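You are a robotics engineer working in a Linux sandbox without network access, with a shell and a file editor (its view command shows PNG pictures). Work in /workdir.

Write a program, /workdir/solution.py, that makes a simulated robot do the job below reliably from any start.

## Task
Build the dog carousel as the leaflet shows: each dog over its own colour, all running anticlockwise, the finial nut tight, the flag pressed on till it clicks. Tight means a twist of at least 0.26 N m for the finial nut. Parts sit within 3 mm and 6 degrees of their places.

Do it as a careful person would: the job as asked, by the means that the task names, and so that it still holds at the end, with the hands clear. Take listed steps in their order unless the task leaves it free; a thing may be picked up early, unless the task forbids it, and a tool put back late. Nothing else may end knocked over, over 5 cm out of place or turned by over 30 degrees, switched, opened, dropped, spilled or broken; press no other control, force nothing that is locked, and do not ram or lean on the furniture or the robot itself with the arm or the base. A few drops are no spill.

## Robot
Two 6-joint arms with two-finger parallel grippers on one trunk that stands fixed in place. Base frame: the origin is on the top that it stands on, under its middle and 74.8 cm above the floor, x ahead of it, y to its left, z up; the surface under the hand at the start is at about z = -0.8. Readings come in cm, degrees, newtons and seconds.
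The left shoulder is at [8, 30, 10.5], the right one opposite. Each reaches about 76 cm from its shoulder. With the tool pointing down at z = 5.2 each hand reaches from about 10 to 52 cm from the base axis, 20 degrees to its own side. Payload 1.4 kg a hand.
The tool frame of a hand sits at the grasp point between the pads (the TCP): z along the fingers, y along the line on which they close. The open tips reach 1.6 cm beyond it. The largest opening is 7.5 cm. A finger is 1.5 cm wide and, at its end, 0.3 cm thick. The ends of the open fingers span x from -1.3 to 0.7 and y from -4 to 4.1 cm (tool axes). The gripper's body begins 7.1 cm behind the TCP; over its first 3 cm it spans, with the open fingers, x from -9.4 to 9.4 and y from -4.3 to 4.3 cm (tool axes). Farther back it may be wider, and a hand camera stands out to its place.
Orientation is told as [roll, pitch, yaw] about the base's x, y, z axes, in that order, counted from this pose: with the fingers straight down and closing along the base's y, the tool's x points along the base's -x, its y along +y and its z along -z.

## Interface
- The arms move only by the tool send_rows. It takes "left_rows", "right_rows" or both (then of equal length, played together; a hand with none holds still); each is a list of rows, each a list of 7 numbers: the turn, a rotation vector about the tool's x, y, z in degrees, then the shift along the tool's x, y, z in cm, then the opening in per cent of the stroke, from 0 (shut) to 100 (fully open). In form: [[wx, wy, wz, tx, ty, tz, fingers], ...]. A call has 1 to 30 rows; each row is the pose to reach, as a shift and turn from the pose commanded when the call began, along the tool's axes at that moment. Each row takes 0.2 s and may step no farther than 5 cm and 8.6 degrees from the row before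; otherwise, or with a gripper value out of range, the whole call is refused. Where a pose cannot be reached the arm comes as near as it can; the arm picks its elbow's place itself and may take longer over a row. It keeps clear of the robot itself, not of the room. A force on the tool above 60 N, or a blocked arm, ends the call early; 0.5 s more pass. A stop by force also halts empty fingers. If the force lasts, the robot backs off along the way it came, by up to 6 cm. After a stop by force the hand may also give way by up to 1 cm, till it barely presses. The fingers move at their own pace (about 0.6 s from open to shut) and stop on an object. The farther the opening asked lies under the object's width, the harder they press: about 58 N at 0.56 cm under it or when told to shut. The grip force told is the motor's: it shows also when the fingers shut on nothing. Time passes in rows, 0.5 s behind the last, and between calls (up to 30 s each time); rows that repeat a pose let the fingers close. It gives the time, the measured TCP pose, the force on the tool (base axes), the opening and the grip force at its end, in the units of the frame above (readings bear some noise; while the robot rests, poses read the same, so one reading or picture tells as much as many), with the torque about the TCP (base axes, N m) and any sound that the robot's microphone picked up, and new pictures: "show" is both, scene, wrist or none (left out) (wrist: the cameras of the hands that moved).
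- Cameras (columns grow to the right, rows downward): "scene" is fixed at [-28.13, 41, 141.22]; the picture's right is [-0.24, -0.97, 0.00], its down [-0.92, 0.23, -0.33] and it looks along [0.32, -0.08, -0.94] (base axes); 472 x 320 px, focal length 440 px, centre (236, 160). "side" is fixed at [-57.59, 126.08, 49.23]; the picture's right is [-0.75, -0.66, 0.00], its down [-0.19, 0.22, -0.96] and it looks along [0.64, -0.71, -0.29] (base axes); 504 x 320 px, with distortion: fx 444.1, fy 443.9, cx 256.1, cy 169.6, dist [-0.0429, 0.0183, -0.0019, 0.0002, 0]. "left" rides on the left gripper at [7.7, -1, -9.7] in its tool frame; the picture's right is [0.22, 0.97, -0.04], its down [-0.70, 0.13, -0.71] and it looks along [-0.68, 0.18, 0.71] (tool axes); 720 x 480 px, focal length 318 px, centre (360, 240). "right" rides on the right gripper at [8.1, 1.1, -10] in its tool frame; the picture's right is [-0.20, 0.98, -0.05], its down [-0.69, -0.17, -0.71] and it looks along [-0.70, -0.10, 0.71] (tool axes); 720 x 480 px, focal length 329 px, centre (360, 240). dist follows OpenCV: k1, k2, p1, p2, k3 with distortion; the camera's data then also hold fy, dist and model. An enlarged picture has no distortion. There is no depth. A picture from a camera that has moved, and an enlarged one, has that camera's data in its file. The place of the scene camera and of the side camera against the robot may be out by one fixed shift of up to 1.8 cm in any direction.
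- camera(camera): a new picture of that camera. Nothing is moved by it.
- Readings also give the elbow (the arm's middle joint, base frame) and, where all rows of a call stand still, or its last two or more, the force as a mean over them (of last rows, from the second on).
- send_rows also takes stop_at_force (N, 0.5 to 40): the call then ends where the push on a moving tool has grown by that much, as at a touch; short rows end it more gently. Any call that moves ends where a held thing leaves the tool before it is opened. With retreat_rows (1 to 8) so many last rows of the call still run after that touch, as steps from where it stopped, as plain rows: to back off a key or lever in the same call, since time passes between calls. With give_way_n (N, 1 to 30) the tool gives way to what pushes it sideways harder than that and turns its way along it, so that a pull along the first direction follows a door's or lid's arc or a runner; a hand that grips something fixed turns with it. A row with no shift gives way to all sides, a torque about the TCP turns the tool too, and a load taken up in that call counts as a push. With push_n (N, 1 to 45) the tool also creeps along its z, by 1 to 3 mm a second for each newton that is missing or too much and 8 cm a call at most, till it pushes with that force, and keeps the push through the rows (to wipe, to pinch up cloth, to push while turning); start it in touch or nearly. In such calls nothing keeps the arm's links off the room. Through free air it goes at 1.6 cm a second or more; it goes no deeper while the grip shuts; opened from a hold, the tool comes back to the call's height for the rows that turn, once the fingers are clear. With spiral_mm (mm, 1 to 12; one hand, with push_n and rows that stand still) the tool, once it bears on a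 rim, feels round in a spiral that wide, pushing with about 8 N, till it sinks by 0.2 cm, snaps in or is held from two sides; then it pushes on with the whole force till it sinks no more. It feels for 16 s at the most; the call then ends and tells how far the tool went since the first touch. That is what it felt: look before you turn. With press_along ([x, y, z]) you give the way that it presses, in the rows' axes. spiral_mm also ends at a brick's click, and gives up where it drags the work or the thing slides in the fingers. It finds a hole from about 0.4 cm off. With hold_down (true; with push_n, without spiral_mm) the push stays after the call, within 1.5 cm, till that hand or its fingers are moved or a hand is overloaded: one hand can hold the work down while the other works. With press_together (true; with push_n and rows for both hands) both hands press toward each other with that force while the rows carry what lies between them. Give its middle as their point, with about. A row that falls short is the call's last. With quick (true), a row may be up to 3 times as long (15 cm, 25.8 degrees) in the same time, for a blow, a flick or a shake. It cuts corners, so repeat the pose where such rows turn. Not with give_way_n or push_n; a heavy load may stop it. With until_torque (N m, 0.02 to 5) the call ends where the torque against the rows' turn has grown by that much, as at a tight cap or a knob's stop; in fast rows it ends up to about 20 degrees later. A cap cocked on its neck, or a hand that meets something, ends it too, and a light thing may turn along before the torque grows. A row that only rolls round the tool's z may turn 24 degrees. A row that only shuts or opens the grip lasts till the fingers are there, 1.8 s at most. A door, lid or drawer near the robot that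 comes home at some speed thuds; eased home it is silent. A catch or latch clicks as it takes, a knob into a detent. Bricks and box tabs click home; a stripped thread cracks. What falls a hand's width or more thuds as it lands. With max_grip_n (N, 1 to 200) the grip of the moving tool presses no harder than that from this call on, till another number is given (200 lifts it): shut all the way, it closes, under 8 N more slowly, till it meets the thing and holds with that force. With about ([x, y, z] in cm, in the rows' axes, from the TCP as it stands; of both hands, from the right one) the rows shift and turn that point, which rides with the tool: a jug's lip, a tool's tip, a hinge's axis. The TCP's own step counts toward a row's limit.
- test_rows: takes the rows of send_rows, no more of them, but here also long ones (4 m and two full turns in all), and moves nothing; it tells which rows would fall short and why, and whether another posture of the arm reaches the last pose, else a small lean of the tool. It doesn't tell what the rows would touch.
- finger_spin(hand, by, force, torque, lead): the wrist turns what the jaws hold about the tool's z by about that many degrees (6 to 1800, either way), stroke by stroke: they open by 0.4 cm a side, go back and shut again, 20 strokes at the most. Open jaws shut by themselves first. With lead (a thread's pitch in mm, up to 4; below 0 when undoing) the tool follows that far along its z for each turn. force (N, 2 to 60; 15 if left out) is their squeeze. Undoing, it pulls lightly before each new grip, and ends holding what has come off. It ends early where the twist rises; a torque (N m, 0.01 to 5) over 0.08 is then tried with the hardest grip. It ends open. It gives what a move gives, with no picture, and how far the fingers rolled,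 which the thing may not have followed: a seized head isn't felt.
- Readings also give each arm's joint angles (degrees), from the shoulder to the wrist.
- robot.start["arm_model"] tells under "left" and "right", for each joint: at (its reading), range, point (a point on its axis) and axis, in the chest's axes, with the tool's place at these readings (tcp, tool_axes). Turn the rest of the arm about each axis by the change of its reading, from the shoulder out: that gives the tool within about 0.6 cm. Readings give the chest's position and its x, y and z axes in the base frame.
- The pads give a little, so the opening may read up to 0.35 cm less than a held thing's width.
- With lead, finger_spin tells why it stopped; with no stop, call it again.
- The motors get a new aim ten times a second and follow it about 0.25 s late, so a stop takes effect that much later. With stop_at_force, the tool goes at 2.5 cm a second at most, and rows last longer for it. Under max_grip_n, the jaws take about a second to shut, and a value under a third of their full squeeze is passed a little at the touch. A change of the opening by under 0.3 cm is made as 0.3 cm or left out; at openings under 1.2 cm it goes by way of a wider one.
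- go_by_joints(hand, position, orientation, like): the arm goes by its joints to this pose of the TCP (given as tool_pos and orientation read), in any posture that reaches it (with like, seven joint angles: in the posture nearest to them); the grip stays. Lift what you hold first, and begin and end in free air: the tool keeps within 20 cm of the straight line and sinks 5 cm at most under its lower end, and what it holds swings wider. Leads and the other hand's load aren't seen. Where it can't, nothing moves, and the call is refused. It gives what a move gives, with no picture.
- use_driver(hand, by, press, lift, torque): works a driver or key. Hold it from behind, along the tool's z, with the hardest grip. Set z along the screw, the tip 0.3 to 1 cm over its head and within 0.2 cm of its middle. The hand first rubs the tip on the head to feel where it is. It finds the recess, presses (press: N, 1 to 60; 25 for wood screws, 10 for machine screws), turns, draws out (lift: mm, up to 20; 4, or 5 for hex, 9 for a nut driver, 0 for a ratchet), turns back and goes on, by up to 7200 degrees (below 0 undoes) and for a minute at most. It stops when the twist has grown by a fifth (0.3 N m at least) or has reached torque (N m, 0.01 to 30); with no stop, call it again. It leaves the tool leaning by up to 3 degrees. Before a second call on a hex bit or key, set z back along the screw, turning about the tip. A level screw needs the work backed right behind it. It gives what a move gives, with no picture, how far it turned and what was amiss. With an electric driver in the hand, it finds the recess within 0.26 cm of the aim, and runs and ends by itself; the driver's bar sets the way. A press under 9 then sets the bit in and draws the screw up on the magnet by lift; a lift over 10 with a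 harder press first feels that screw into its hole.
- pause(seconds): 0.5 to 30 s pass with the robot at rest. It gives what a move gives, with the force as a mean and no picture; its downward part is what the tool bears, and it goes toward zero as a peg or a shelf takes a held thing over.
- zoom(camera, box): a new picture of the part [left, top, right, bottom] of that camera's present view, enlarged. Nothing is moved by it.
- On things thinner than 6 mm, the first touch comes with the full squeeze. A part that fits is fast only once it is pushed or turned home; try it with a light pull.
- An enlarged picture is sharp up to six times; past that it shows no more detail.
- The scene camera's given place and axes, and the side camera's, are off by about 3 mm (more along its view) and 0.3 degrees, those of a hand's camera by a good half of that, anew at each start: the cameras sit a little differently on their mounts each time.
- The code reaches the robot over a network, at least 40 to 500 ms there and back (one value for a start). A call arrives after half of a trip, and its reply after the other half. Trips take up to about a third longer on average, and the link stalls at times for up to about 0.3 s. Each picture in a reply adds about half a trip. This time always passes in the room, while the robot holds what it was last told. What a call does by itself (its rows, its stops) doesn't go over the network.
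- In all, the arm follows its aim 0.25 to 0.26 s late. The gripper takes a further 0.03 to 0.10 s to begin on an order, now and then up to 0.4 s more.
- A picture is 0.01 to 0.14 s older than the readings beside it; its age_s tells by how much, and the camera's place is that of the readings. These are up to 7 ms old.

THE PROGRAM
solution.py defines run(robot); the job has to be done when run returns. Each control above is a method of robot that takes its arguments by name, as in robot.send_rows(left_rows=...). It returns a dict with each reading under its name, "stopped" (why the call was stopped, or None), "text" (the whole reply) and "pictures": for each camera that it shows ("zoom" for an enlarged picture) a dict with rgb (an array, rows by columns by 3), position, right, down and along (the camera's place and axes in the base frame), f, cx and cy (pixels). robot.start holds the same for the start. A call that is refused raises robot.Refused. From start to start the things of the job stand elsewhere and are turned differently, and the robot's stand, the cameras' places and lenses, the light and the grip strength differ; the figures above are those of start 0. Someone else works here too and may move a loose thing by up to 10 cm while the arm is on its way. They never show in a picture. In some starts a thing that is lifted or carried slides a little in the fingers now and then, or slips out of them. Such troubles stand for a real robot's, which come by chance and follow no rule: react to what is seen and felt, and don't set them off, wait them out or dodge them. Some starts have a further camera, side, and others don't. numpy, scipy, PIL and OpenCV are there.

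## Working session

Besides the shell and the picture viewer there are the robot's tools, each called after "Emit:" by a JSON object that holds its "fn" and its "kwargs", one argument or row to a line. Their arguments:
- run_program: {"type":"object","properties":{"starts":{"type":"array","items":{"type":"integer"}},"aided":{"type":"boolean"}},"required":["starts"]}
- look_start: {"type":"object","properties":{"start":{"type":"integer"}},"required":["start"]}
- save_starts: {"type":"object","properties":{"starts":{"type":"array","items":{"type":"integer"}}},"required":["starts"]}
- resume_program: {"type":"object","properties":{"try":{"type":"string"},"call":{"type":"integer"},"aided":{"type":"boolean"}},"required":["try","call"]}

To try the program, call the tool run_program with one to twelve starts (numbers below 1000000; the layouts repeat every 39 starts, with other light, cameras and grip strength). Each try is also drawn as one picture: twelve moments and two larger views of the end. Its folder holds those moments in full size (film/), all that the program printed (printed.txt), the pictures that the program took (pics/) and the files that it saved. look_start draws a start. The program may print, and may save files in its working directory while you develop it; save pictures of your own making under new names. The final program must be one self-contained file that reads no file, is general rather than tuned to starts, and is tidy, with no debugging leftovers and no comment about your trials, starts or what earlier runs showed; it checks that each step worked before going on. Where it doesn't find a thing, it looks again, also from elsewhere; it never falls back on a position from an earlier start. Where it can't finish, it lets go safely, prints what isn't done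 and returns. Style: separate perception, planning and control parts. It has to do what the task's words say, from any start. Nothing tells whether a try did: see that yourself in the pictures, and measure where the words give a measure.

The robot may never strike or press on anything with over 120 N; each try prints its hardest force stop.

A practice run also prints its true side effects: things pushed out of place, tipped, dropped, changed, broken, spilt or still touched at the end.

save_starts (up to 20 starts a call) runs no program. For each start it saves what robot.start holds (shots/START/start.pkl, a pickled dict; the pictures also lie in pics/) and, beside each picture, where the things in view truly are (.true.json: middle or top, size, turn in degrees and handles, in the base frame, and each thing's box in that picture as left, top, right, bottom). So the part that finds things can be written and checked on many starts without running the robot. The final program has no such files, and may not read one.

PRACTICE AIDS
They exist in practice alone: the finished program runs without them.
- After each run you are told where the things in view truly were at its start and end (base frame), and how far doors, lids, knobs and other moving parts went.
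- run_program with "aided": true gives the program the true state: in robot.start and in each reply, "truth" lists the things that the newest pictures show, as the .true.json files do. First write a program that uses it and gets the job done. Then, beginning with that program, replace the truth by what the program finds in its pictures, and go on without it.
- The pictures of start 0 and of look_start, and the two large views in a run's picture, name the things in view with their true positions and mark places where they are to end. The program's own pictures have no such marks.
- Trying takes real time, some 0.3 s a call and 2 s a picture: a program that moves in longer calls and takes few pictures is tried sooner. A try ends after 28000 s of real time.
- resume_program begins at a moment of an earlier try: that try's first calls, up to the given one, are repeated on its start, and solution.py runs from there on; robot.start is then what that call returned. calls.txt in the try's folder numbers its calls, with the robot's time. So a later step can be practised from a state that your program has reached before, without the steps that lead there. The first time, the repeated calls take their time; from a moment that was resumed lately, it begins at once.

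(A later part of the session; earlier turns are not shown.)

View /workdir/v/a.png

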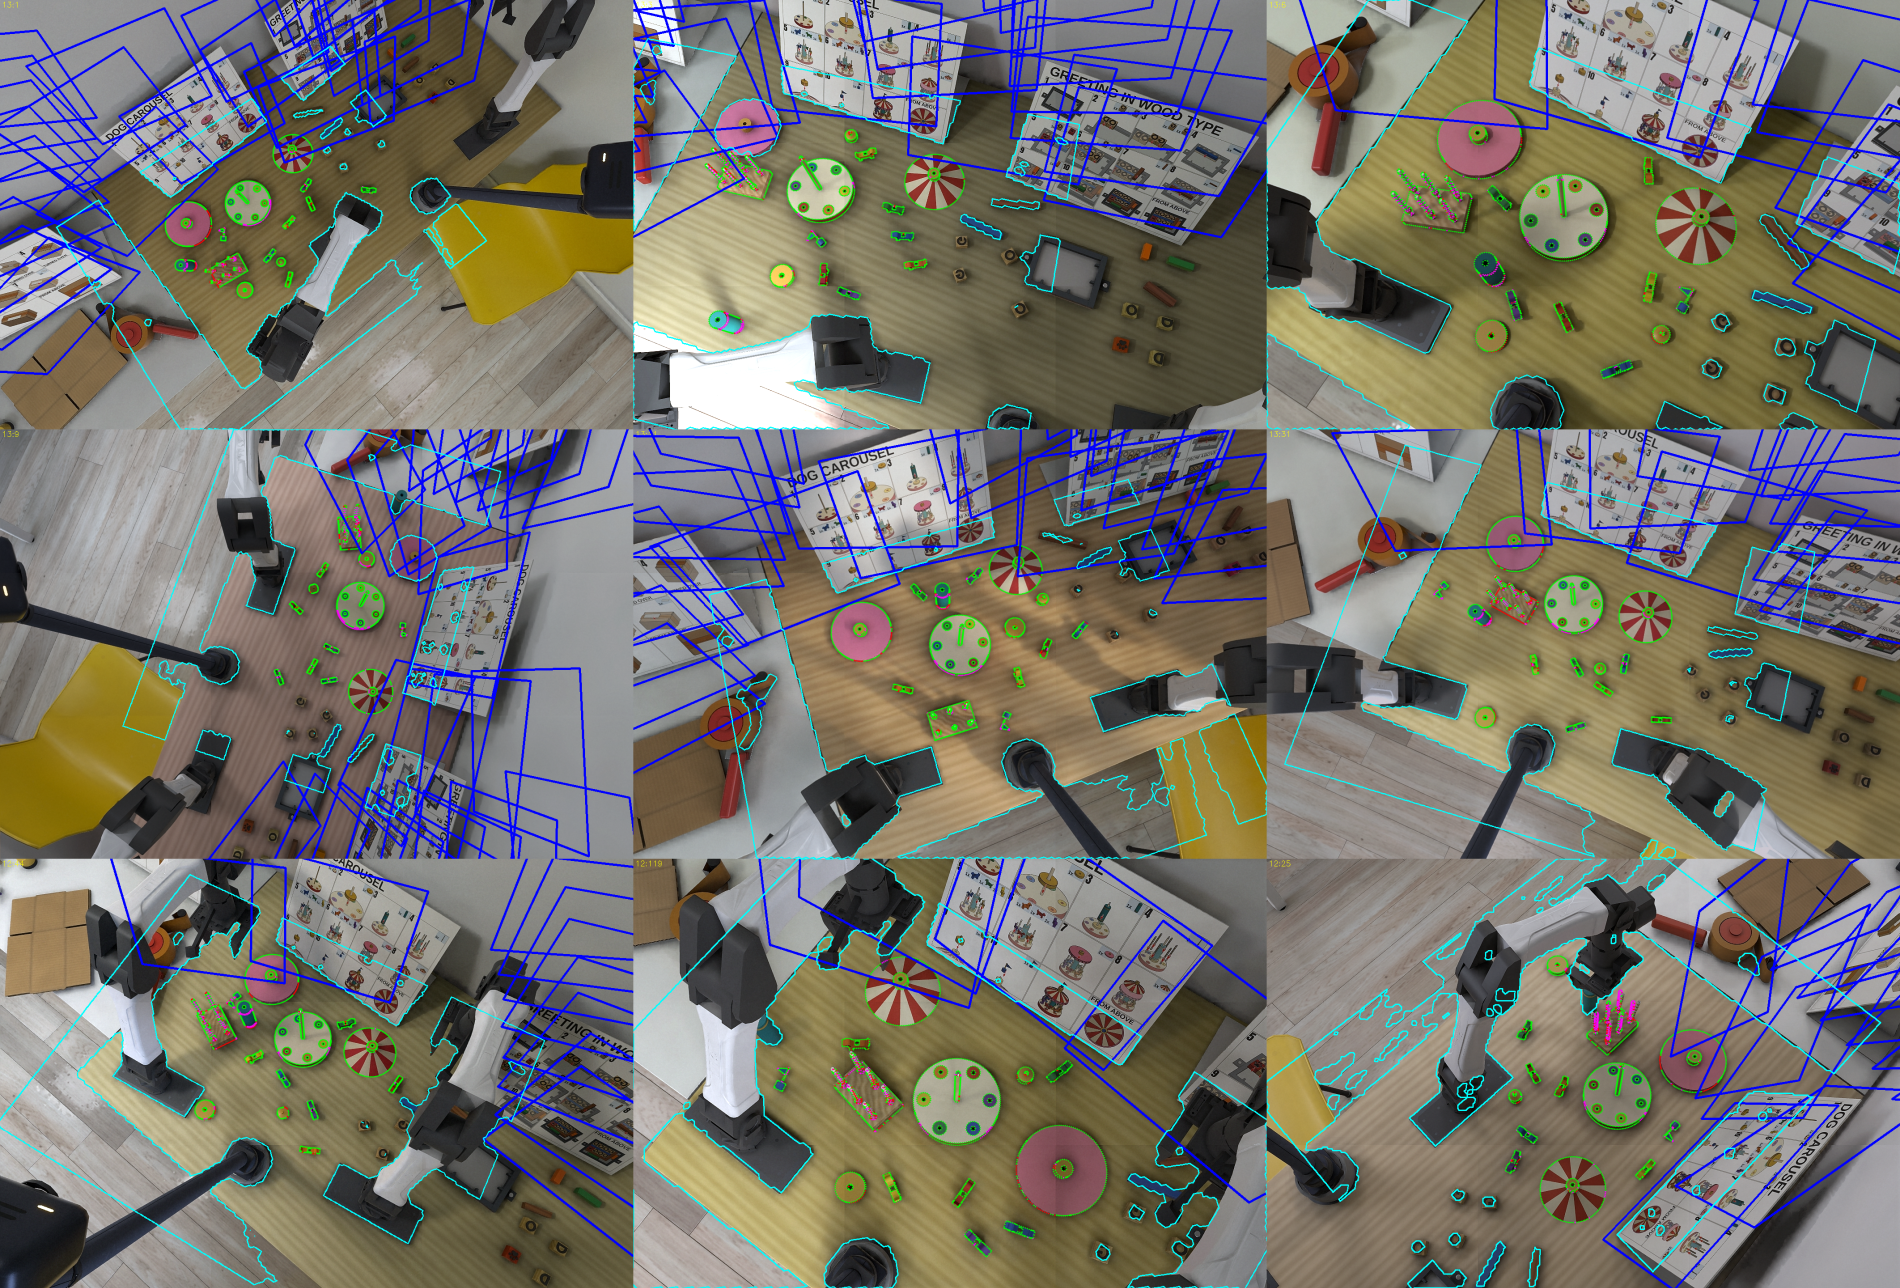

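```bash
cd /workdir && ls && wc -l src/*.py && cat src/a_geom.py src/b_shapes.py
```

```text
dev
exp
pics
runs
shots
solution.py
src
start0
v
  178 src/a_geom.py
  215 src/b_shapes.py
  350 src/c_fit.py
  245 src/c_search.py
  237 src/d_space.py
   65 src/e_world.py
  203 src/f_plan.py
  119 src/m_arm.py
 1612 total
"""Builds the dog carousel with two soft arms, guided by the scene and hand cameras."""
import functools
import itertools
import math
from dataclasses import dataclass

import cv2
import numpy as np
from scipy import ndimage, optimize
from scipy.spatial.transform import Rotation

# ======================================================================================
# Geometry (lengths in cm, angles in degrees, poses as 4 x 4 matrices in the base frame)
# ======================================================================================

UP = np.array([0.0, 0.0, 1.0])


def unit(v):
    v = np.asarray(v, float)
    return v / np.maximum(np.linalg.norm(v, axis=-1, keepdims=True), 1e-12)


def norm(v):
    return float(np.linalg.norm(v))


def wrap(angle):
    return (angle + 180.0) % 360.0 - 180.0


def bearing(v):
    return math.degrees(math.atan2(v[1], v[0]))


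def heading(angle):
    return np.array([math.cos(math.radians(angle)), math.sin(math.radians(angle)), 0.0])


def angle_between(a, b):
    return math.degrees(math.acos(np.clip(unit(a) @ unit(b), -1.0, 1.0)))


def turn(vector):
    """Rotation matrix of a rotation vector."""
    return cv2.Rodrigues(np.radians(np.asarray(vector, float)))[0]


def turn_vector(matrix):
    return Rotation.from_matrix(matrix).as_rotvec(degrees=True)


def pose(position=(0, 0, 0), rotation=None):
    out = np.eye(4)
    out[:3, 3] = position
    if rotation is not None:
        out[:3, :3] = rotation
    return out


def spin(angle):
    return pose(rotation=turn([0, 0, angle]))


def inverse(frame):
    return pose(-frame[:3, :3].T @ frame[:3, 3], frame[:3, :3].T)


def place(frame, points):
    return np.asarray(points, float) @ frame[:3, :3].T + frame[:3, 3]


def shifted(frame, offset):
    return pose(offset) @ frame


def turned_about(frame, point, vector):
    return pose(point, turn(vector)) @ pose(-np.asarray(point, float)) @ frame


def blend(a, b, share):
    rotation = a[:3, :3] @ turn(share * turn_vector(a[:3, :3].T @ b[:3, :3]))
    return pose(a[:3, 3] + share * (b[:3, 3] - a[:3, 3]), rotation)


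def gap(a, b):
    """Distance and angle between two poses."""
    return norm(a[:3, 3] - b[:3, 3]), norm(turn_vector(a[:3, :3].T @ b[:3, :3]))


def swing_onto(a, b):
    """The rotation vector that takes one direction to another by the shortest way."""
    return unit(np.cross(a, b)) * angle_between(a, b)


def levelled(frame, z):
    return pose([*frame[:2, 3], z], turn(swing_onto(frame[:3, 2], UP)) @ frame[:3, :3])


def twist(a, b):
    """Turn and shift that lead from pose b to pose a."""
    return np.concatenate([turn_vector(a[:3, :3] @ b[:3, :3].T), a[:3, 3] - b[:3, 3]])


class Kinematics:
    """Closed-form model of one arm. Joints: swing, shoulder, elbow, wrist pitch, wrist tilt, roll."""

    SHOULDER_OUT, SHOULDER_UP = 2.0, 10.5
    UPPER, FORE, FORE_BEND = 26.4, 25.224, 13.76
    WRIST, HAND, CRANK = 7.4, 16.63, 4.4

    def __init__(self, model):
        self.base = np.array([model["point"][0][0], model["point"][0][1], 0.0])
        self.offsets = np.zeros(6)
        self.sense = np.sign(model["axis"][0][2])
        self.limits = np.delete(np.array(model["range"], float), 2, axis=0)

    def chain(self, joints):
        """Tool poses, and the shoulder, elbow and two wrist points, for rows of joint angles."""
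        q = np.radians(np.atleast_2d(joints) + self.offsets)
        swing = self.sense * q[:, 0]
        zero = np.zeros(len(q))
        out = np.stack([np.cos(swing), np.sin(swing), zero], 1)
        side = np.stack([-np.sin(swing), np.cos(swing), zero], 1)

        def pitched(angle):
            return np.sin(angle)[:, None] * out + np.cos(angle)[:, None] * UP

        shoulder = self.base + self.SHOULDER_OUT * out + self.SHOULDER_UP * UP
        elbow = shoulder + self.UPPER * pitched(q[:, 1])
        wrist = elbow + self.FORE * pitched(q[:, 1] + q[:, 2] - math.radians(self.FORE_BEND))
        pitch = q[:, 1] + q[:, 2] + q[:, 3]
        ahead, back = pitched(pitch), pitched(pitch + math.pi / 2)
        centre = wrist + self.WRIST * ahead
        tilt = (-self.sense * (q[:, 4] - math.pi / 2))[:, None]
        z = np.cos(tilt) * ahead + np.sin(tilt) * side
        across = np.cos(tilt) * side - np.sin(tilt) * ahead
        roll = (self.sense * q[:, 5])[:, None]
        x = np.cos(roll) * back + np.sin(roll) * across
        y = np.cos(roll) * across - np.sin(roll) * back
        tool = np.zeros((len(q), 4, 4))
        tool[:, :3, 0], tool[:, :3, 1], tool[:, :3, 2] = x, y, z
        tool[:, :3, 3] = centre + self.HAND * z + self.CRANK * x
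        tool[:, 3, 3] = 1.0
        return tool, np.stack([shoulder, elbow, wrist, centre], 1)

    def forward(self, joints):
        return self.chain(joints)[0][0]

    def solve(self, tools):
        """Joint angles for tool poses, and how far (degrees) they stay inside the joint limits."""
        tools = np.asarray(tools).reshape(-1, 4, 4)
        x, z = tools[:, :3, 0], tools[:, :3, 2]
        centre = tools[:, :3, 3] - self.HAND * z - self.CRANK * x - self.base
        swing = np.arctan2(centre[:, 1], centre[:, 0])
        zero = np.zeros(len(tools))
        out = np.stack([np.cos(swing), np.sin(swing), zero], 1)
        side = np.stack([-np.sin(swing), np.cos(swing), zero], 1)
        tilt = np.arcsin(np.clip((z * side).sum(1), -1, 1))
        pitch = math.pi - np.arctan2((z * out).sum(1), -z[:, 2])
        back = np.cos(pitch)[:, None] * out - np.sin(pitch)[:, None] * UP
        roll = np.arctan2((x * np.cross(z, back)).sum(1), (x * back).sum(1))
        far = np.hypot(centre[:, 0], centre[:, 1]) - self.SHOULDER_OUT - self.WRIST * np.sin(pitch)
        high = centre[:, 2] - self.SHOULDER_UP - self.WRIST * np.cos(pitch)
        cosine = (far ** 2 + high ** 2 - self.UPPER ** 2 - self.FORE ** 2) / (2 * self.UPPER * self.FORE)
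        bend = np.arccos(np.clip(cosine, -1, 1))
        shoulder = np.arctan2(far, high) - np.arctan2(self.FORE * np.sin(bend),
                                                      self.UPPER + self.FORE * np.cos(bend))
        elbow = bend + math.radians(self.FORE_BEND)
        joints = np.degrees(np.stack([self.sense * swing, shoulder, elbow, pitch - shoulder - elbow,
                                      math.pi / 2 - self.sense * tilt, self.sense * roll], 1)) - self.offsets
        return joints, np.where(cosine > 0.995, -1.0, self.margin(joints))

    def margin(self, joints):
        return np.minimum(joints - self.limits[:, 0], self.limits[:, 1] - joints).min(-1)

    def joints(self, tool):
        return self.solve(tool)[0][0]


# ======================================================================================
# Perception: what the parts look like (sizes at scale 1; the kit's own scale is measured)
# ======================================================================================

DOGS = ("red", "orange", "yellow", "green", "blue", "purple")
PAINTS = {  # hue, its tolerance, saturation
    "red": (2, 14, 0.67), "orange": (23, 13, 0.73), "yellow": (49, 13, 0.73), "green": (131, 28, 0.43),
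    "blue": (-138, 20, 0.62), "purple": (-96, 20, 0.5), "gold": (43, 14, 0.6), "teal": (-175, 22, 0.55),
    "pink": (-19, 22, 0.39), "wood": (36, 16, 0.38), "wine": (-5, 22, 0.6), "cream": (48, 0, 0.15),
    "white": (0, 0, 0.05), "steel": (0, 0, 0.05), "dark": (0, 0, 0), "stripes": (0, 0, 0),
    "gilt": (43, 14, 0.6),
}
PAINT = {name: index for index, name in enumerate(PAINTS)}
NOTHING = -1

DECK_RADIUS, DECK_TOP, RING, SPOT, SOCKET = 7.5, 2.17, 5.7, 1.2, 0.36
MAST_RADIUS, STUD_RADIUS, STUD_BOTTOM, MAST_TOP, BORE = 0.4, 0.29, 18.2, 19.3, 0.43
FOOT_RADIUS, FOOT_HEIGHT = 2.49, 0.95
COLUMN_RADIUS, COLUMN_HEIGHT = 1.7, 9.57
POLE_RADIUS, POLE_LENGTH, POLE_SEAT, BEAD_RADIUS, BEAD_BOTTOM, BEAD_TOP = 0.35, 11.8, 0.5, 0.59, 3.0, 3.95
RACK_PITCH, RACK_HALF, RACK_TOP = 3.8, (5.2, 3.3), 2.0
CEILING_RADIUS, CEILING_SEAT, CEILING_TOP, KNOB_RADIUS, KNOB_TOP = 7.5, 1.0, 1.5, 1.48, 3.19
ROOF_RADIUS, HUB_RADIUS, HUB_BOTTOM, HUB_TOP = 6.97, 1.29, 3.4, 4.92
NUT_RADIUS, NUT_SIDE, NUT_SHOULDER, PEG_RADIUS, NUT_TOP = 1.38, 1.37, 1.68, 0.29, 2.6
CAP_RADIUS, CAP_HEIGHT, STAFF_RADIUS, FLAG_TOP = 0.79, 1.3, 0.13, 4.2
PENNANT = [(0.12, 2.8), (2.4, 3.45), (0.12, 4.1)]
DOG_HALF, DOG_BELLY, DOG_BACK, DOG_HOLE = 0.6, 0.85, 2.03, 0.37
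DOG_OUTLINE = [(-1.77, 0), (-1.1, 0), (-1.1, 0.15), (-1.2, 0.33), (-1.14, 0.78), (-1.05, 0.85), (0.89, 0.85),
               (1.02, 0), (1.67, 0), (1.67, 0.15), (1.49, 0.32), (1.4, 1.0), (1.55, 1.2), (1.6, 1.45), (1.55, 1.72),
               (1.75, 2.08), (1.94, 2.16), (2.37, 2.07), (2.55, 2.15), (2.61, 2.33), (2.52, 2.53), (2.17, 2.65),
               (1.92, 2.92), (1.62, 3.0), (1.32, 2.9), (1.09, 2.62), (0.79, 2.04), (-1.23, 2.02), (-1.58, 1.9),
               (-1.83, 2.1), (-2.03, 2.62), (-2.15, 2.67), (-2.27, 2.55), (-2.06, 1.95), (-1.76, 1.6),
               (-1.76, 1.3), (-1.63, 1.03)]


class Lathe:
    """A turned surface: (radius, height, paint of the band that starts here), outside on the right."""

    def __init__(self, profile):
        self.r, self.z = (np.array([p[k] for p in profile], float) for k in (0, 1))
        self.paint = np.array([PAINT[p[2]] for p in profile[:-1]])
        self.middle = UP * (self.z.min() + self.z.max()) / 2
        self.bound = np.hypot(self.r, self.z - self.middle[2]).max() + 0.01

    def hit(self, eye, rays):
        """Distance along each ray to the surface, and the paint there."""
        r0, z0, dr, dz = self.r[:-1], self.z[:-1], np.diff(self.r), np.diff(self.z)
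        flat = dz == 0
        slope = dr / np.where(flat, 1.0, dz)
        x, y, z = (rays[:, k, None] for k in range(3))
        at_eye = r0 + slope * (eye[2] - z0)
        a = x * x + y * y - (slope * z) ** 2
        b = eye[0] * x + eye[1] * y - at_eye * slope * z
        c = eye[0] ** 2 + eye[1] ** 2 - at_eye ** 2
        with np.errstate(invalid="ignore", divide="ignore"):
            t = (z0 - eye[2]) / z
            share = (np.hypot(eye[0] + t * x, eye[1] + t * y) - r0) / dr
            best = np.where(flat & (share >= 0) & (share <= 1) & (t > 0), t, np.inf)
            root = np.sqrt(b * b - a * c)
            for t in ((-b - root) / a, (-b + root) / a):
                share = (eye[2] + t * z - z0) / dz
                best = np.where(~flat & (share >= 0) & (share <= 1) & (t > 0) & (t < best), t, best)
        return best.min(1), self.paint[best.argmin(1)]

    def edges(self, eye, step):
        """Points and tangents on the rims and on the outline seen from eye."""
        points, tangents = [], []
        for r, z in zip(self.r, self.z):
            if r > 0:
                a = np.linspace(0, 2 * math.pi, max(int(2 * math.pi * r / step), 6), endpoint=False) + z
                points.append(np.stack([r * np.cos(a), r * np.sin(a), 0 * a + z], 1))
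                tangents.append(np.stack([-np.sin(a), np.cos(a), 0 * a], 1))
        away, towards = math.hypot(eye[0], eye[1]), math.atan2(eye[1], eye[0])
        for r, z, dr, dz in zip(self.r, self.z, np.diff(self.r), np.diff(self.z)):
            cosine = (r + dr / dz * (eye[2] - z)) / max(away, 1e-6) if dz > 0 else 2.0
            count = int(round(math.hypot(dr, dz) / step + 0.3))
            if abs(cosine) < 1 and count:
                share = (np.arange(count)[:, None] + 0.5) / count
                for a in (towards - math.acos(cosine), towards + math.acos(cosine)):
                    along = np.array([dr * math.cos(a), dr * math.sin(a), dz])
                    points.append([r * math.cos(a), r * math.sin(a), z] + share * along)
                    tangents.append(unit(along) + 0 * share)
        return np.vstack(points), np.vstack(tangents)


class Plate:
    """A flat figure in the x-z plane, thick along y."""

    GRID = 60.0

    def __init__(self, outline, half, paint):
        self.outline, self.half, self.paint = np.array(outline, float), half, PAINT[paint]
        self.corner = self.outline.min(0) - 0.1
        self.middle = np.insert((self.outline.min(0) + self.outline.max(0)) / 2, 1, 0.0)
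        self.bound = norm([*np.ptp(self.outline, axis=0) / 2, half]) + 0.01
        cells = (self.outline - self.corner) * self.GRID
        self.inside = np.zeros(tuple((cells.max(0) + 6).astype(int)[::-1]), np.uint8)
        cv2.fillPoly(self.inside, [np.round(cells - 0.5).astype(np.int32)], 1)

    def hit(self, eye, rays):
        low = np.array([self.corner[0], -self.half, self.corner[1]])
        high = np.array([self.outline[:, 0].max(), self.half, self.outline[:, 1].max()])
        safe = np.where(np.abs(rays) < 1e-9, 1e-9, rays)
        first, last = (low - eye) / safe, (high - eye) / safe
        enter, leave = np.minimum(first, last).max(1), np.maximum(first, last).min(1)
        depth = np.full(len(rays), np.inf)
        through = np.flatnonzero((enter < leave) & (enter > 0))
        t = enter[through, None] + (leave - enter)[through, None] * np.linspace(0, 1, 40)
        x, z = (((eye[k] + t * rays[through, k, None] - low[k]) * self.GRID).astype(int) for k in (0, 2))
        depth[through] = np.where(self.inside[z, x] > 0, t, np.inf).min(1)
        return depth, np.full(len(rays), self.paint)

    def edges(self, eye, step):
        closed = np.vstack([self.outline, self.outline[:1]])
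        sides = np.diff(closed, axis=0)
        run = np.concatenate([[0], np.cumsum(np.linalg.norm(sides, axis=1))])
        at = np.arange(step / 2, run[-1], step)
        flat = np.stack([np.interp(at, run, closed[:, 0]), 0 * at, np.interp(at, run, closed[:, 1])], 1)
        along = np.insert(unit(sides)[np.searchsorted(run, at) - 1], 1, 0.0, axis=1)
        points, tangents = [flat + [0, self.half, 0], flat - [0, self.half, 0]], [along, along]
        sight = self.outline - eye[[0, 2]]
        facing = sides[:, 0] * sight[:, 1] - sides[:, 1] * sight[:, 0] > 0
        count = int(2 * self.half / step + 0.5)
        for x, z in self.outline[facing != np.roll(facing, 1)] if count else []:
            points.append([[x, self.half * ((2 * k + 1) / count - 1), z] for k in range(count)])
            tangents.append([[0, 1, 0]] * count)
        return np.vstack(points), np.vstack(tangents)


def banded(radius, heights, paints):
    return [(radius, z, paint) for z, paint in zip(heights, itertools.cycle(paints))]


def make_shapes():
    """For each kind of part, its surfaces and their offsets in the part's own frame."""
    bands = [z + k for z in np.arange(4.58, 11.0, 1.2) for k in (0, 0.48)]
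    bodies = {
        "deck": [(DECK_RADIUS, 0, "wine"), (DECK_RADIUS, DECK_TOP, "cream"), (0, DECK_TOP)],
        "mast": [(MAST_RADIUS, DECK_TOP, "wood"), (MAST_RADIUS, STUD_BOTTOM - 0.1, "wood"),
                 (STUD_RADIUS, STUD_BOTTOM, "steel"), (STUD_RADIUS, MAST_TOP - 0.1, "steel"),
                 (0.2, MAST_TOP, "steel"), (0, MAST_TOP)],
        "foot": [(BORE, 0, "gold"), (FOOT_RADIUS, 0, "gold"), (FOOT_RADIUS, FOOT_HEIGHT, "gilt"),
                 (0.52, FOOT_HEIGHT, "gold"), (BORE, FOOT_HEIGHT - 0.1, "gold"), (BORE, 0)],
        "column": [(0, 0, "teal")] + banded(COLUMN_RADIUS, [0, 0.55, 1.1, 8.45, 9.0], ("teal", "gold"))
        + [(COLUMN_RADIUS, COLUMN_HEIGHT, "teal"), (BORE, COLUMN_HEIGHT, "dark"), (0, COLUMN_HEIGHT)],
        "pole": [(0, 0, "white"), (0.2, 0, "white"), (POLE_RADIUS, 0.25, "white"), (POLE_RADIUS, 1.98, "gold"),
                 (POLE_RADIUS, 2.46, "white"), (POLE_RADIUS, BEAD_BOTTOM, "gold"),
                 (BEAD_RADIUS, BEAD_BOTTOM + 0.3, "gold"), (BEAD_RADIUS, BEAD_TOP, "gold"),
                 (POLE_RADIUS, BEAD_TOP, "white")] + banded(POLE_RADIUS, bands, ("gold", "white"))
        + [(POLE_RADIUS, POLE_LENGTH - 0.25, "white"), (0.2, POLE_LENGTH, "white"), (0, POLE_LENGTH)],
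        "ceiling": [(0, 0, "pink"), (CEILING_RADIUS, 0, "pink"), (CEILING_RADIUS, CEILING_TOP, "pink"),
                    (KNOB_RADIUS, CEILING_TOP, "gold"), (KNOB_RADIUS, KNOB_TOP, "gilt"), (BORE, KNOB_TOP, "dark"),
                    (0, KNOB_TOP)],
        "roof": [(0, 0, "stripes"), (ROOF_RADIUS, 0, "stripes"), (HUB_RADIUS, HUB_BOTTOM, "gold"),
                 (HUB_RADIUS, HUB_TOP, "gilt"), (BORE, HUB_TOP, "dark"), (0, HUB_TOP)],
        "nut": [(0, 0, "gold"), (NUT_RADIUS, 0, "gold"), (NUT_RADIUS, NUT_SIDE, "gilt"),
                (PEG_RADIUS, NUT_SHOULDER, "gold"), (PEG_RADIUS, NUT_TOP - 0.15, "gold"), (0.18, NUT_TOP, "gold"),
                (0, NUT_TOP)],
        "flag": [(0, 0, "blue"), (CAP_RADIUS, 0, "blue"), (CAP_RADIUS, CAP_HEIGHT, "blue"),
                 (STAFF_RADIUS, CAP_HEIGHT, "gold"), (STAFF_RADIUS, FLAG_TOP, "gold"), (0, FLAG_TOP)],
    }
    origin = np.zeros(3)
    shapes = {kind: [(Lathe(profile), origin)] for kind, profile in bodies.items()}
    shapes["deck"] += shapes.pop("mast")
    shapes["flag"].append((Plate(PENNANT, 0.02, "blue"), origin))
    long, wide = RACK_HALF
    shapes["rack"] = [(Plate([(-long, 0), (long, 0), (long, RACK_TOP), (-long, RACK_TOP)], wide, "wood"), origin)]
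    hole = Plate([(x * DOG_HOLE, DOG_BACK + z) for x, z in ((-1, -0.04), (1, -0.04), (1, 0.03), (-1, 0.03))],
                 DOG_HOLE, "dark")
    for k, colour in enumerate(DOGS):
        spot = Lathe([(SPOT, 0.01, colour), (SOCKET, 0.01, "dark"), (0, 0.01)])
        shapes["deck"].append((spot, RING * heading(60 * k) + DECK_TOP * UP))
        shapes[colour] = [(Plate(DOG_OUTLINE, DOG_HALF, colour), origin), (hole, origin)]
    return shapes


SHAPES = make_shapes()
MAIN_PAINT = {"foot": "gold", "column": "teal", "pole": "white", "ceiling": "pink", "roof": "red", "nut": "gold",
              "flag": "blue", **{colour: colour for colour in DOGS}}
RACK_HOLES = np.array([[x * RACK_PITCH, y * RACK_PITCH, POLE_SEAT] for x in (-1, 0, 1) for y in (-0.5, 0.5)])


@functools.cache
def outline_points(kind, step=0.5):
    return np.vstack([surface.edges(1e3 * UP, step)[0] + offset for surface, offset in SHAPES[kind]])


def middle_of(kind):
    return UP * 0.4 * FLAG_TOP if kind == "flag" else SHAPES[kind][0][0].middle


@functools.cache
def rests(kind):
    """The poses in which a part can lie, its middle over the origin; the usual ones come first."""
    upright = (0, 0, -1)
    downs = {"column": [upright, (1, 0, 0)], "pole": [(1, 0, 0.033)], "nut": [upright, (1, 0, 0), (0.76, 0, 0.65)],
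             "flag": [(0.34, 0.94, 0), (0.34, -0.94, 0), upright],
             **dict.fromkeys(DOGS, [upright, (0, 1, 0), (0, -1, 0), (-0.087, 0, 1)])}
    out = []
    for down in unit(downs.get(kind, [upright])):
        axis = np.cross(down, -UP)
        frame = pose(rotation=turn(unit(axis) * angle_between(down, -UP))) @ pose(-middle_of(kind))
        out.append(shifted(frame, -UP * place(frame, outline_points(kind, 0.1))[:, 2].min()))
    return out


def scaled(frame, scale):
    return pose(frame[:3, 3] * scale, frame[:3, :3])


def is_round(kind, frame):
    """Whether a part looks the same however it is turned on the table."""
    return kind not in DOGS + ("flag", "deck", "rack") and abs(frame[2, 2]) > 0.95
```

```bash
cd /workdir && cat src/c_fit.py
```

```text
# ======================================================================================
# Perception: fitting the shapes to pictures
# ======================================================================================

def hue_of(rgb):
    """Hue (degrees), saturation and value of colours."""
    r, g, b = rgb[..., 0], rgb[..., 1], rgb[..., 2]
    value = np.maximum(np.maximum(r, g), b)
    saturation = (value - np.minimum(np.minimum(r, g), b)) / (value + 6.0)
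    return np.degrees(np.arctan2(0.866 * (g - b), r - (g + b) / 2)), saturation, value


def ramp(x, zero, one):
    return np.clip((x - zero) / (one - zero), 0.0, 1.0)


class Palette:
    """One camera's colour balance, and the colour of the table top under it."""

    def __init__(self, gain=(1, 1, 1), table=None):
        self.gain, self.table = np.float32(gain) / np.float32(np.mean(gain)), table

    @classmethod
    def from_whites(cls, rgb):
        rgb = np.float32(rgb).reshape(-1, 3)
        rgb = rgb[rgb.max(1) < 250]
        return cls(1 / np.median(rgb[rgb.min(1) >= np.percentile(rgb.min(1), 92)], 0))

    def bare(self, hue, saturation):
        """How much (0 to 1) colours look like the table top."""
        if self.table is None:
            return 0 * hue
        own_hue, own, _ = hue_of(self.table)
        return np.exp(-((wrap(hue - own_hue) * own / 3.0) ** 2 + ((saturation - own) / 0.1) ** 2) ** 2)

    def likeness(self, paint, hue, saturation, value):
        """How well (0 to 1) colours suit a paint; value is 1 at the picture's usual brightness."""
        name = list(PAINTS)[paint]
        own_hue, tolerance, own = PAINTS[name]
        if name == "stripes":
            return np.maximum(*(self.likeness(PAINT[p], hue, saturation, value) for p in ("red", "cream")))
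        if name == "dark":
            return ramp(value, 0.8, 0.35)
        if not tolerance:
            like = ramp(saturation, own + 0.28, own + 0.12) * ramp(value, 0.25, 0.5 if name == "steel" else 0.75)
        else:
            like = np.exp(-(wrap(hue - own_hue) / tolerance) ** 2) * ramp(value, 0.05, 0.2)
            like = like * ramp(saturation, 0.45 * own, 0.82 * own)
        if name == "wood":
            return like * ramp(saturation, own + 0.3, own + 0.15) * (1 - 0.5 * self.bare(hue, saturation))
        return like * (1 - 0.85 * self.bare(hue, saturation))


class Picture:
    """A picture with its camera. frame is where the camera is believed to be; links tell how that may be off."""

    def __init__(self, data, palette, frame=None, links=(), screen=None):
        self.rgb = np.asarray(data["rgb"], np.float32) * palette.gain
        self.f, self.centre = float(data["f"]), np.array([data["cx"], data["cy"]], float) - 0.5
        self.frame = self.told(data) if frame is None else frame
        self.palette, self.links, self.screen = palette, list(links), screen
        self.size = np.array(self.rgb.shape[1::-1])
        self.level = max(float(np.percentile(self.rgb[::8, ::8].max(-1), 70)), 40.0)

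    @staticmethod
    def told(data):
        axes = np.stack([data["right"], data["down"], data["along"]], 1)
        return pose(data["position"], Rotation.from_matrix(axes).as_matrix())

    def now(self):
        return moved(self.frame, self.links)

    def project(self, points):
        local = place(inverse(self.now()), points)
        return self.centre + self.f * local[..., :2] / np.maximum(local[..., 2:], 0.1), local[..., 2]

    def rays(self, pixels):
        flat = (np.asarray(pixels, float) - self.centre) / self.f
        return np.concatenate([flat, np.ones(flat.shape[:-1] + (1,))], -1) @ self.now()[:3, :3].T

    def on_level(self, pixels, z):
        eye, rays = self.now()[:3, 3], self.rays(pixels)
        return eye + rays * (z - eye[2]) / np.minimum(rays[..., 2:], -1e-3)

    def shows(self, pixels, border=3):
        return ((pixels >= border) & (pixels <= self.size - 1 - border)).all(-1)

    def colours(self, rgb):
        hue, saturation, value = hue_of(rgb)
        return hue, saturation, value / self.level

    def sample(self, pixels):
        pixels = pixels.astype(np.float32)
        return cv2.remap(self.rgb, pixels[..., 0], pixels[..., 1], cv2.INTER_LINEAR, borderMode=cv2.BORDER_REPLICATE)


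def screened(eye, points, spheres):
    """Which points are hidden from eye by the spheres (rows of x, y, z, radius)."""
    if spheres is None or not len(points):
        return np.zeros(len(points), bool)
    far = np.linalg.norm(points - eye, axis=1, keepdims=True)
    centres = spheres[:, :3] - eye
    along = (points - eye) / far @ centres.T
    return (((centres ** 2).sum(1) - along ** 2 < spheres[:, 3] ** 2) & (along > 2.5) & (along < far)).any(1)


class Link:
    """An unknown small motion (turn about a pivot, shift, growth) with a Gaussian prior: spread @ N(0, 1)."""

    def __init__(self, pivot, spread):
        spread = np.asarray(spread, float)
        spread = np.diag(spread) if spread.ndim == 1 else spread
        spread = np.vstack([spread, np.zeros((7 - len(spread), spread.shape[1]))])
        self.pivot, self.spread = np.array(pivot, float), spread[:, np.abs(spread).sum(0) > 0]
        self.state = np.zeros(self.spread.shape[1])

    def value(self):
        return self.spread @ self.state

    def motion(self):
        v = self.value()
        return shifted(turned_about(np.eye(4), self.pivot, v[:3]), v[3:6])

    def effect(self, points):
        """Derivative of the points' places by the state."""
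        arm = points - self.pivot - self.value()[3:6]
        return (np.cross(np.radians(self.spread[:3].T), arm[:, None]).transpose(0, 2, 1) + self.spread[3:6]
                + arm[:, :, None] * self.spread[6])


def moved(frame, links):
    for link in reversed(links):
        frame = link.motion() @ frame
    return frame


class Figure:
    """A part as it is expected in pictures. One that is not fitted only hides what lies behind it."""

    def __init__(self, kind, frame, scale, links=(), fitted=True):
        self.kind, self.frame, self.scale, self.links, self.fitted = kind, frame, scale, list(links), fitted
        self.expected = self.found = self.merit = 0

    def now(self):
        return moved(self.frame, self.links)

    def size(self):
        return self.scale * (1 + sum(link.value()[6] for link in self.links))

    def support(self):
        """The share of its expected edges that the last fit found."""
        return self.found / max(self.expected, 8)

    def surfaces(self, eye):
        frame, size = self.now(), self.size()
        local = place(inverse(frame), eye) / size
        return [(surface, offset, local - offset, frame, size) for surface, offset in SHAPES[self.kind]]


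def cast(figures, eye, rays):
    """Depth, paint and figure index of what each ray meets first."""
    depth, paint, owner = np.full(len(rays), np.inf), np.full(len(rays), NOTHING), np.full(len(rays), -1)
    directions = unit(rays)
    for index, figure in enumerate(figures):
        for surface, offset, local, frame, size in figure.surfaces(eye):
            middle = place(frame, (surface.middle + offset) * size) - eye
            near = np.flatnonzero(middle @ middle - (directions @ middle) ** 2 < (surface.bound * size) ** 2)
            if len(near):
                t, colour = surface.hit(local, rays[near] @ frame[:3, :3] / size)
                closer = t < depth[near]
                depth[near[closer]], paint[near[closer]], owner[near[closer]] = t[closer], colour[closer], index
    return depth, paint, owner


class Edges:
    """The visible borders between different paints that the figures should show in a picture."""

    def __init__(self, picture, figures):
        self.picture, self.figures = picture, figures
        eye = picture.now()[:3, 3]
        local, tangents, owner = [], [], []
        for index, figure in enumerate(figures):
            for surface, offset, own_eye, frame, _ in figure.surfaces(eye) if figure.fitted else []:
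                step = np.clip(6 * norm(own_eye - surface.middle) / picture.f, 0.06 + surface.bound / 100, 0.35)
                points, along = surface.edges(own_eye, step)
                local.append(points + offset)
                tangents.append(along @ frame[:3, :3].T)
                owner.append(np.full(len(points), index))
        self.local, self.owner, tangents = np.vstack(local), np.concatenate(owner), np.vstack(tangents)
        points = self.points()
        pixels, depth = picture.project(points)
        keep = np.flatnonzero(picture.shows(pixels) & (depth > 2))
        keep = keep[~screened(eye, points[keep], picture.screen)]
        along = unit(picture.project(points[keep] + 0.01 * tangents[keep])[0] - pixels[keep])
        normal = along[:, ::-1] * [1, -1]
        apart = np.maximum(1.3, 0.03 * picture.f / depth[keep])[:, None]
        (d0, p0, o0), (d1, p1, o1) = (cast(figures, eye, picture.rays(pixels[keep] + s * apart * normal)) for s in (-1, 1))
        front = np.maximum(*(cast(figures, eye, picture.rays(pixels[keep] + s * apart * normal))[0] for s in (-0.4, 0.4)))
        good = (p0 != p1) & (front > depth[keep] - 0.05) & ((o0 == self.owner[keep]) | (o1 == self.owner[keep]))
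        self.local, self.owner = self.local[keep[good]], self.owner[keep[good]]
        self.normal, self.paints = normal[good], np.stack([p0, p1], 1)[good]

    def points(self):
        out = np.zeros_like(self.local)
        for index in np.unique(self.owner):
            figure = self.figures[index]
            out[self.owner == index] = place(figure.now(), self.local[self.owner == index] * figure.size())
        return out

    def linearised(self, links):
        """Pixels of the edge points, their depths, and the pixels' derivatives by all states."""
        points = self.points()
        pixels, depth = self.picture.project(points)
        blocks = []
        for link in links:
            sign = np.array([link in f.links for f in self.figures], float)[self.owner] - (link in self.picture.links)
            blocks.append(link.effect(points) * sign[:, None, None])
        motion = self.picture.now()[:3, :3].T @ np.concatenate(blocks, 2)
        lean = (pixels - self.picture.centre)[:, :, None]
        return pixels, depth, (self.picture.f * motion[:, :2] - lean * motion[:, 2:]) / depth[:, None, None]

    def contrast(self, candidates, blur):
        """For sets of edge pixels, how well the paints on both sides of the edges suit the picture."""
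        shrink = max(1.0, blur / 1.5)
        small = cv2.resize(self.picture.rgb, None, fx=1 / shrink, fy=1 / shrink, interpolation=cv2.INTER_AREA)
        colours = self.picture.colours(small)
        maps = np.zeros((len(PAINT) + 1,) + small.shape[:2], np.float32)
        for paint in np.unique(self.paints[self.paints != NOTHING]):
            like = self.picture.palette.likeness(paint, *colours).astype(np.float32)
            maps[paint] = cv2.GaussianBlur(like, (0, 0), 0.7 * blur / shrink)
        pick, pixels = candidates
        total = 0.0
        for sign in (-1, 1):
            at = ((pixels + sign * blur * self.normal[pick] + 0.5) / shrink).astype(int)
            x, y = np.clip(at[..., 0], 0, small.shape[1] - 1), np.clip(at[..., 1], 0, small.shape[0] - 1)
            total = total + sign * (maps[self.paints[pick, 1], y, x] - maps[self.paints[pick, 0], y, x])
        return total.mean(-1)

    def search(self, pixels, reach):
        """Offset along its normal, and strength (0 to 1), of the best border near each edge pixel."""
        span = int(reach) + 4
        offsets = np.arange(-span, span + 1)
        line = pixels[:, None] + offsets[:, None] * self.normal[:, None]
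        side = (self.normal[:, ::-1] * [1, -1])[:, None]
        rgb = sum(self.picture.sample(line + k * side) for k in (-1.5, 0, 1.5)) / 3
        smooth = ndimage.gaussian_filter1d(rgb, 0.7, axis=1)
        change = smooth[:, 4:-2] - smooth[:, 2:-4]
        change = change - 0.5 * change.mean(-1, keepdims=True)
        slope = np.linalg.norm(change, axis=-1)
        colours = self.picture.colours(smooth)
        like = np.zeros((2,) + rgb.shape[:2])
        for k, paint in itertools.product((0, 1), np.unique(self.paints[self.paints != NOTHING])):
            rows = self.paints[:, k] == paint
            like[k, rows] = self.picture.palette.likeness(paint, *(c[rows] for c in colours))
        before = np.where(self.paints[:, :1] == NOTHING, 1 - 0.6 * like[1], like[0])[:, :-6]
        after = np.where(self.paints[:, 1:] == NOTHING, 1 - 0.6 * like[0], like[1])[:, 6:]
        strength = slope ** 2 / (slope ** 2 + (0.05 * self.picture.level) ** 2) * np.sqrt(before * after + 0.003)
        peak = (slope[:, 1:-1] >= slope[:, :-2]) & (slope[:, 1:-1] >= slope[:, 2:])
        score = strength[:, 1:-1] * peak * slope[:, 1:-1] ** 0.3 * np.exp(-0.7 * (offsets[4:-4] / reach) ** 2)
        rows, best = np.arange(len(pixels)), score.argmax(1) + 1
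        left, top, right = (slope[rows, best + k] for k in (-1, 0, 1))
        fraction = np.clip(0.5 * (right - left) / np.maximum(2 * top - left - right, 1e-6), -0.5, 0.5)
        return offsets[best + 3] + fraction, strength[rows, best] * peak[rows, best - 1]


class Fit:
    """Moves links until the figures' edges lie on those in the pictures."""

    def __init__(self, pictures, figures):
        self.pictures, self.figures = pictures, figures
        self.links = list({id(k): k for item in pictures + figures for k in item.links}.values())
        self.cuts = np.cumsum([len(link.state) for link in self.links])
        self.information = np.zeros((self.cuts[-1],) * 2)

    def state(self):
        return np.concatenate([link.state for link in self.links])

    def set_state(self, state):
        for link, part in zip(self.links, np.split(state, self.cuts[:-1])):
            link.state = part.copy()

    def edges(self):
        return [e for e in (Edges(p, self.figures) for p in self.pictures) if len(e.owner) >= 4]

    def explore(self, rounds=5, count=1200, widest=1.0):
        """Random search within the priors, from coarse to fine, for where the colours agree."""
        random = np.random.default_rng(0)
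        root = widest * np.eye(self.cuts[-1])
        for _ in range(rounds):
            state, views = self.state(), self.edges()
            steps = np.vstack([0 * state, random.normal(size=(count, len(state))) @ root.T])
            score, scatter = -0.002 * ((state + steps) ** 2).sum(1), 0.0
            for edges in views:
                pixels, _, slope = edges.linearised(self.links)
                pick = random.permutation(len(pixels))[:200]
                shifts = (slope[pick] @ steps.T).transpose(2, 0, 1)
                scatter = max(scatter, shifts.std())
                blur = float(np.clip(0.3 * shifts.std(), 1.5, max(0.25 * pixels.std(0).max(), 1.5)))
                score = score + edges.contrast((pick, pixels[pick] + shifts), blur) / len(views)
            best = steps[np.argsort(-score)[:30]]
            self.set_state(state + best[0])
            if scatter < 3.0:
                break
            away = best - best[0]
            root = np.linalg.cholesky(0.5 * away.T @ away / len(best) + 0.02 * root @ root.T)
        return self

    def refine(self, reaches=(8, 5, 3, 2.5)):
        """Robust least squares on the distances to the borders found near the expected edges."""
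        for reach in reaches:
            views, start = self.edges(), self.state()
            for figure in self.figures:
                figure.expected = figure.found = 0
            if not views:
                break
            rows, misses, weights, slack, noise = [], [], [], [], []
            for edges in views:
                pixels, depth, slope = edges.linearised(self.links)
                fine = np.hypot(1.0, 0.015 * edges.picture.f / depth)
                miss, strength = edges.search(pixels, reach * float(np.median(fine)))
                rows.append((edges.normal[:, :, None] * slope).sum(1))
                misses.append(miss)
                weights.append(strength)
                slack.append(fine)
                noise.append(0.35 * fine * max(1.0, math.sqrt(strength.sum() / 40)))
            rows, miss, strength, slack, noise = (np.concatenate(x) for x in (rows, misses, weights, slack, noise))
            step = 0 * start
            for width in np.geomspace(0.8 * reach, max(0.2 * reach, 0.6), 6):
                left = (miss - rows @ step) / slack
                weight = strength / (1 + (left / width) ** 2) ** 2 / noise ** 2
                self.information = rows.T @ (weight[:, None] * rows)
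                step = np.linalg.solve(self.information + np.eye(len(start)), rows.T @ (weight * miss) - start)
            self.set_state(start + step)
            agree = (np.abs(miss - rows @ step) < 1.3 * slack) & (strength > 0.2)
            owner = np.concatenate([edges.owner for edges in views])
            for index, figure in enumerate(self.figures):
                figure.expected, figure.found = int((owner == index).sum()), int(agree[owner == index].sum())
        return self


def support_of(figures):
    return sum(figure.found for figure in figures) / max(sum(figure.expected for figure in figures), 8)


def sliding(kind, frame, scale, angle, distance):
    """The freedom of a thing to slide and turn on the table."""
    pivot = place(frame, middle_of(kind) * scale)
    return Link(pivot, [0, 0, 0 if is_round(kind, frame) else angle, distance, distance, 0])
```

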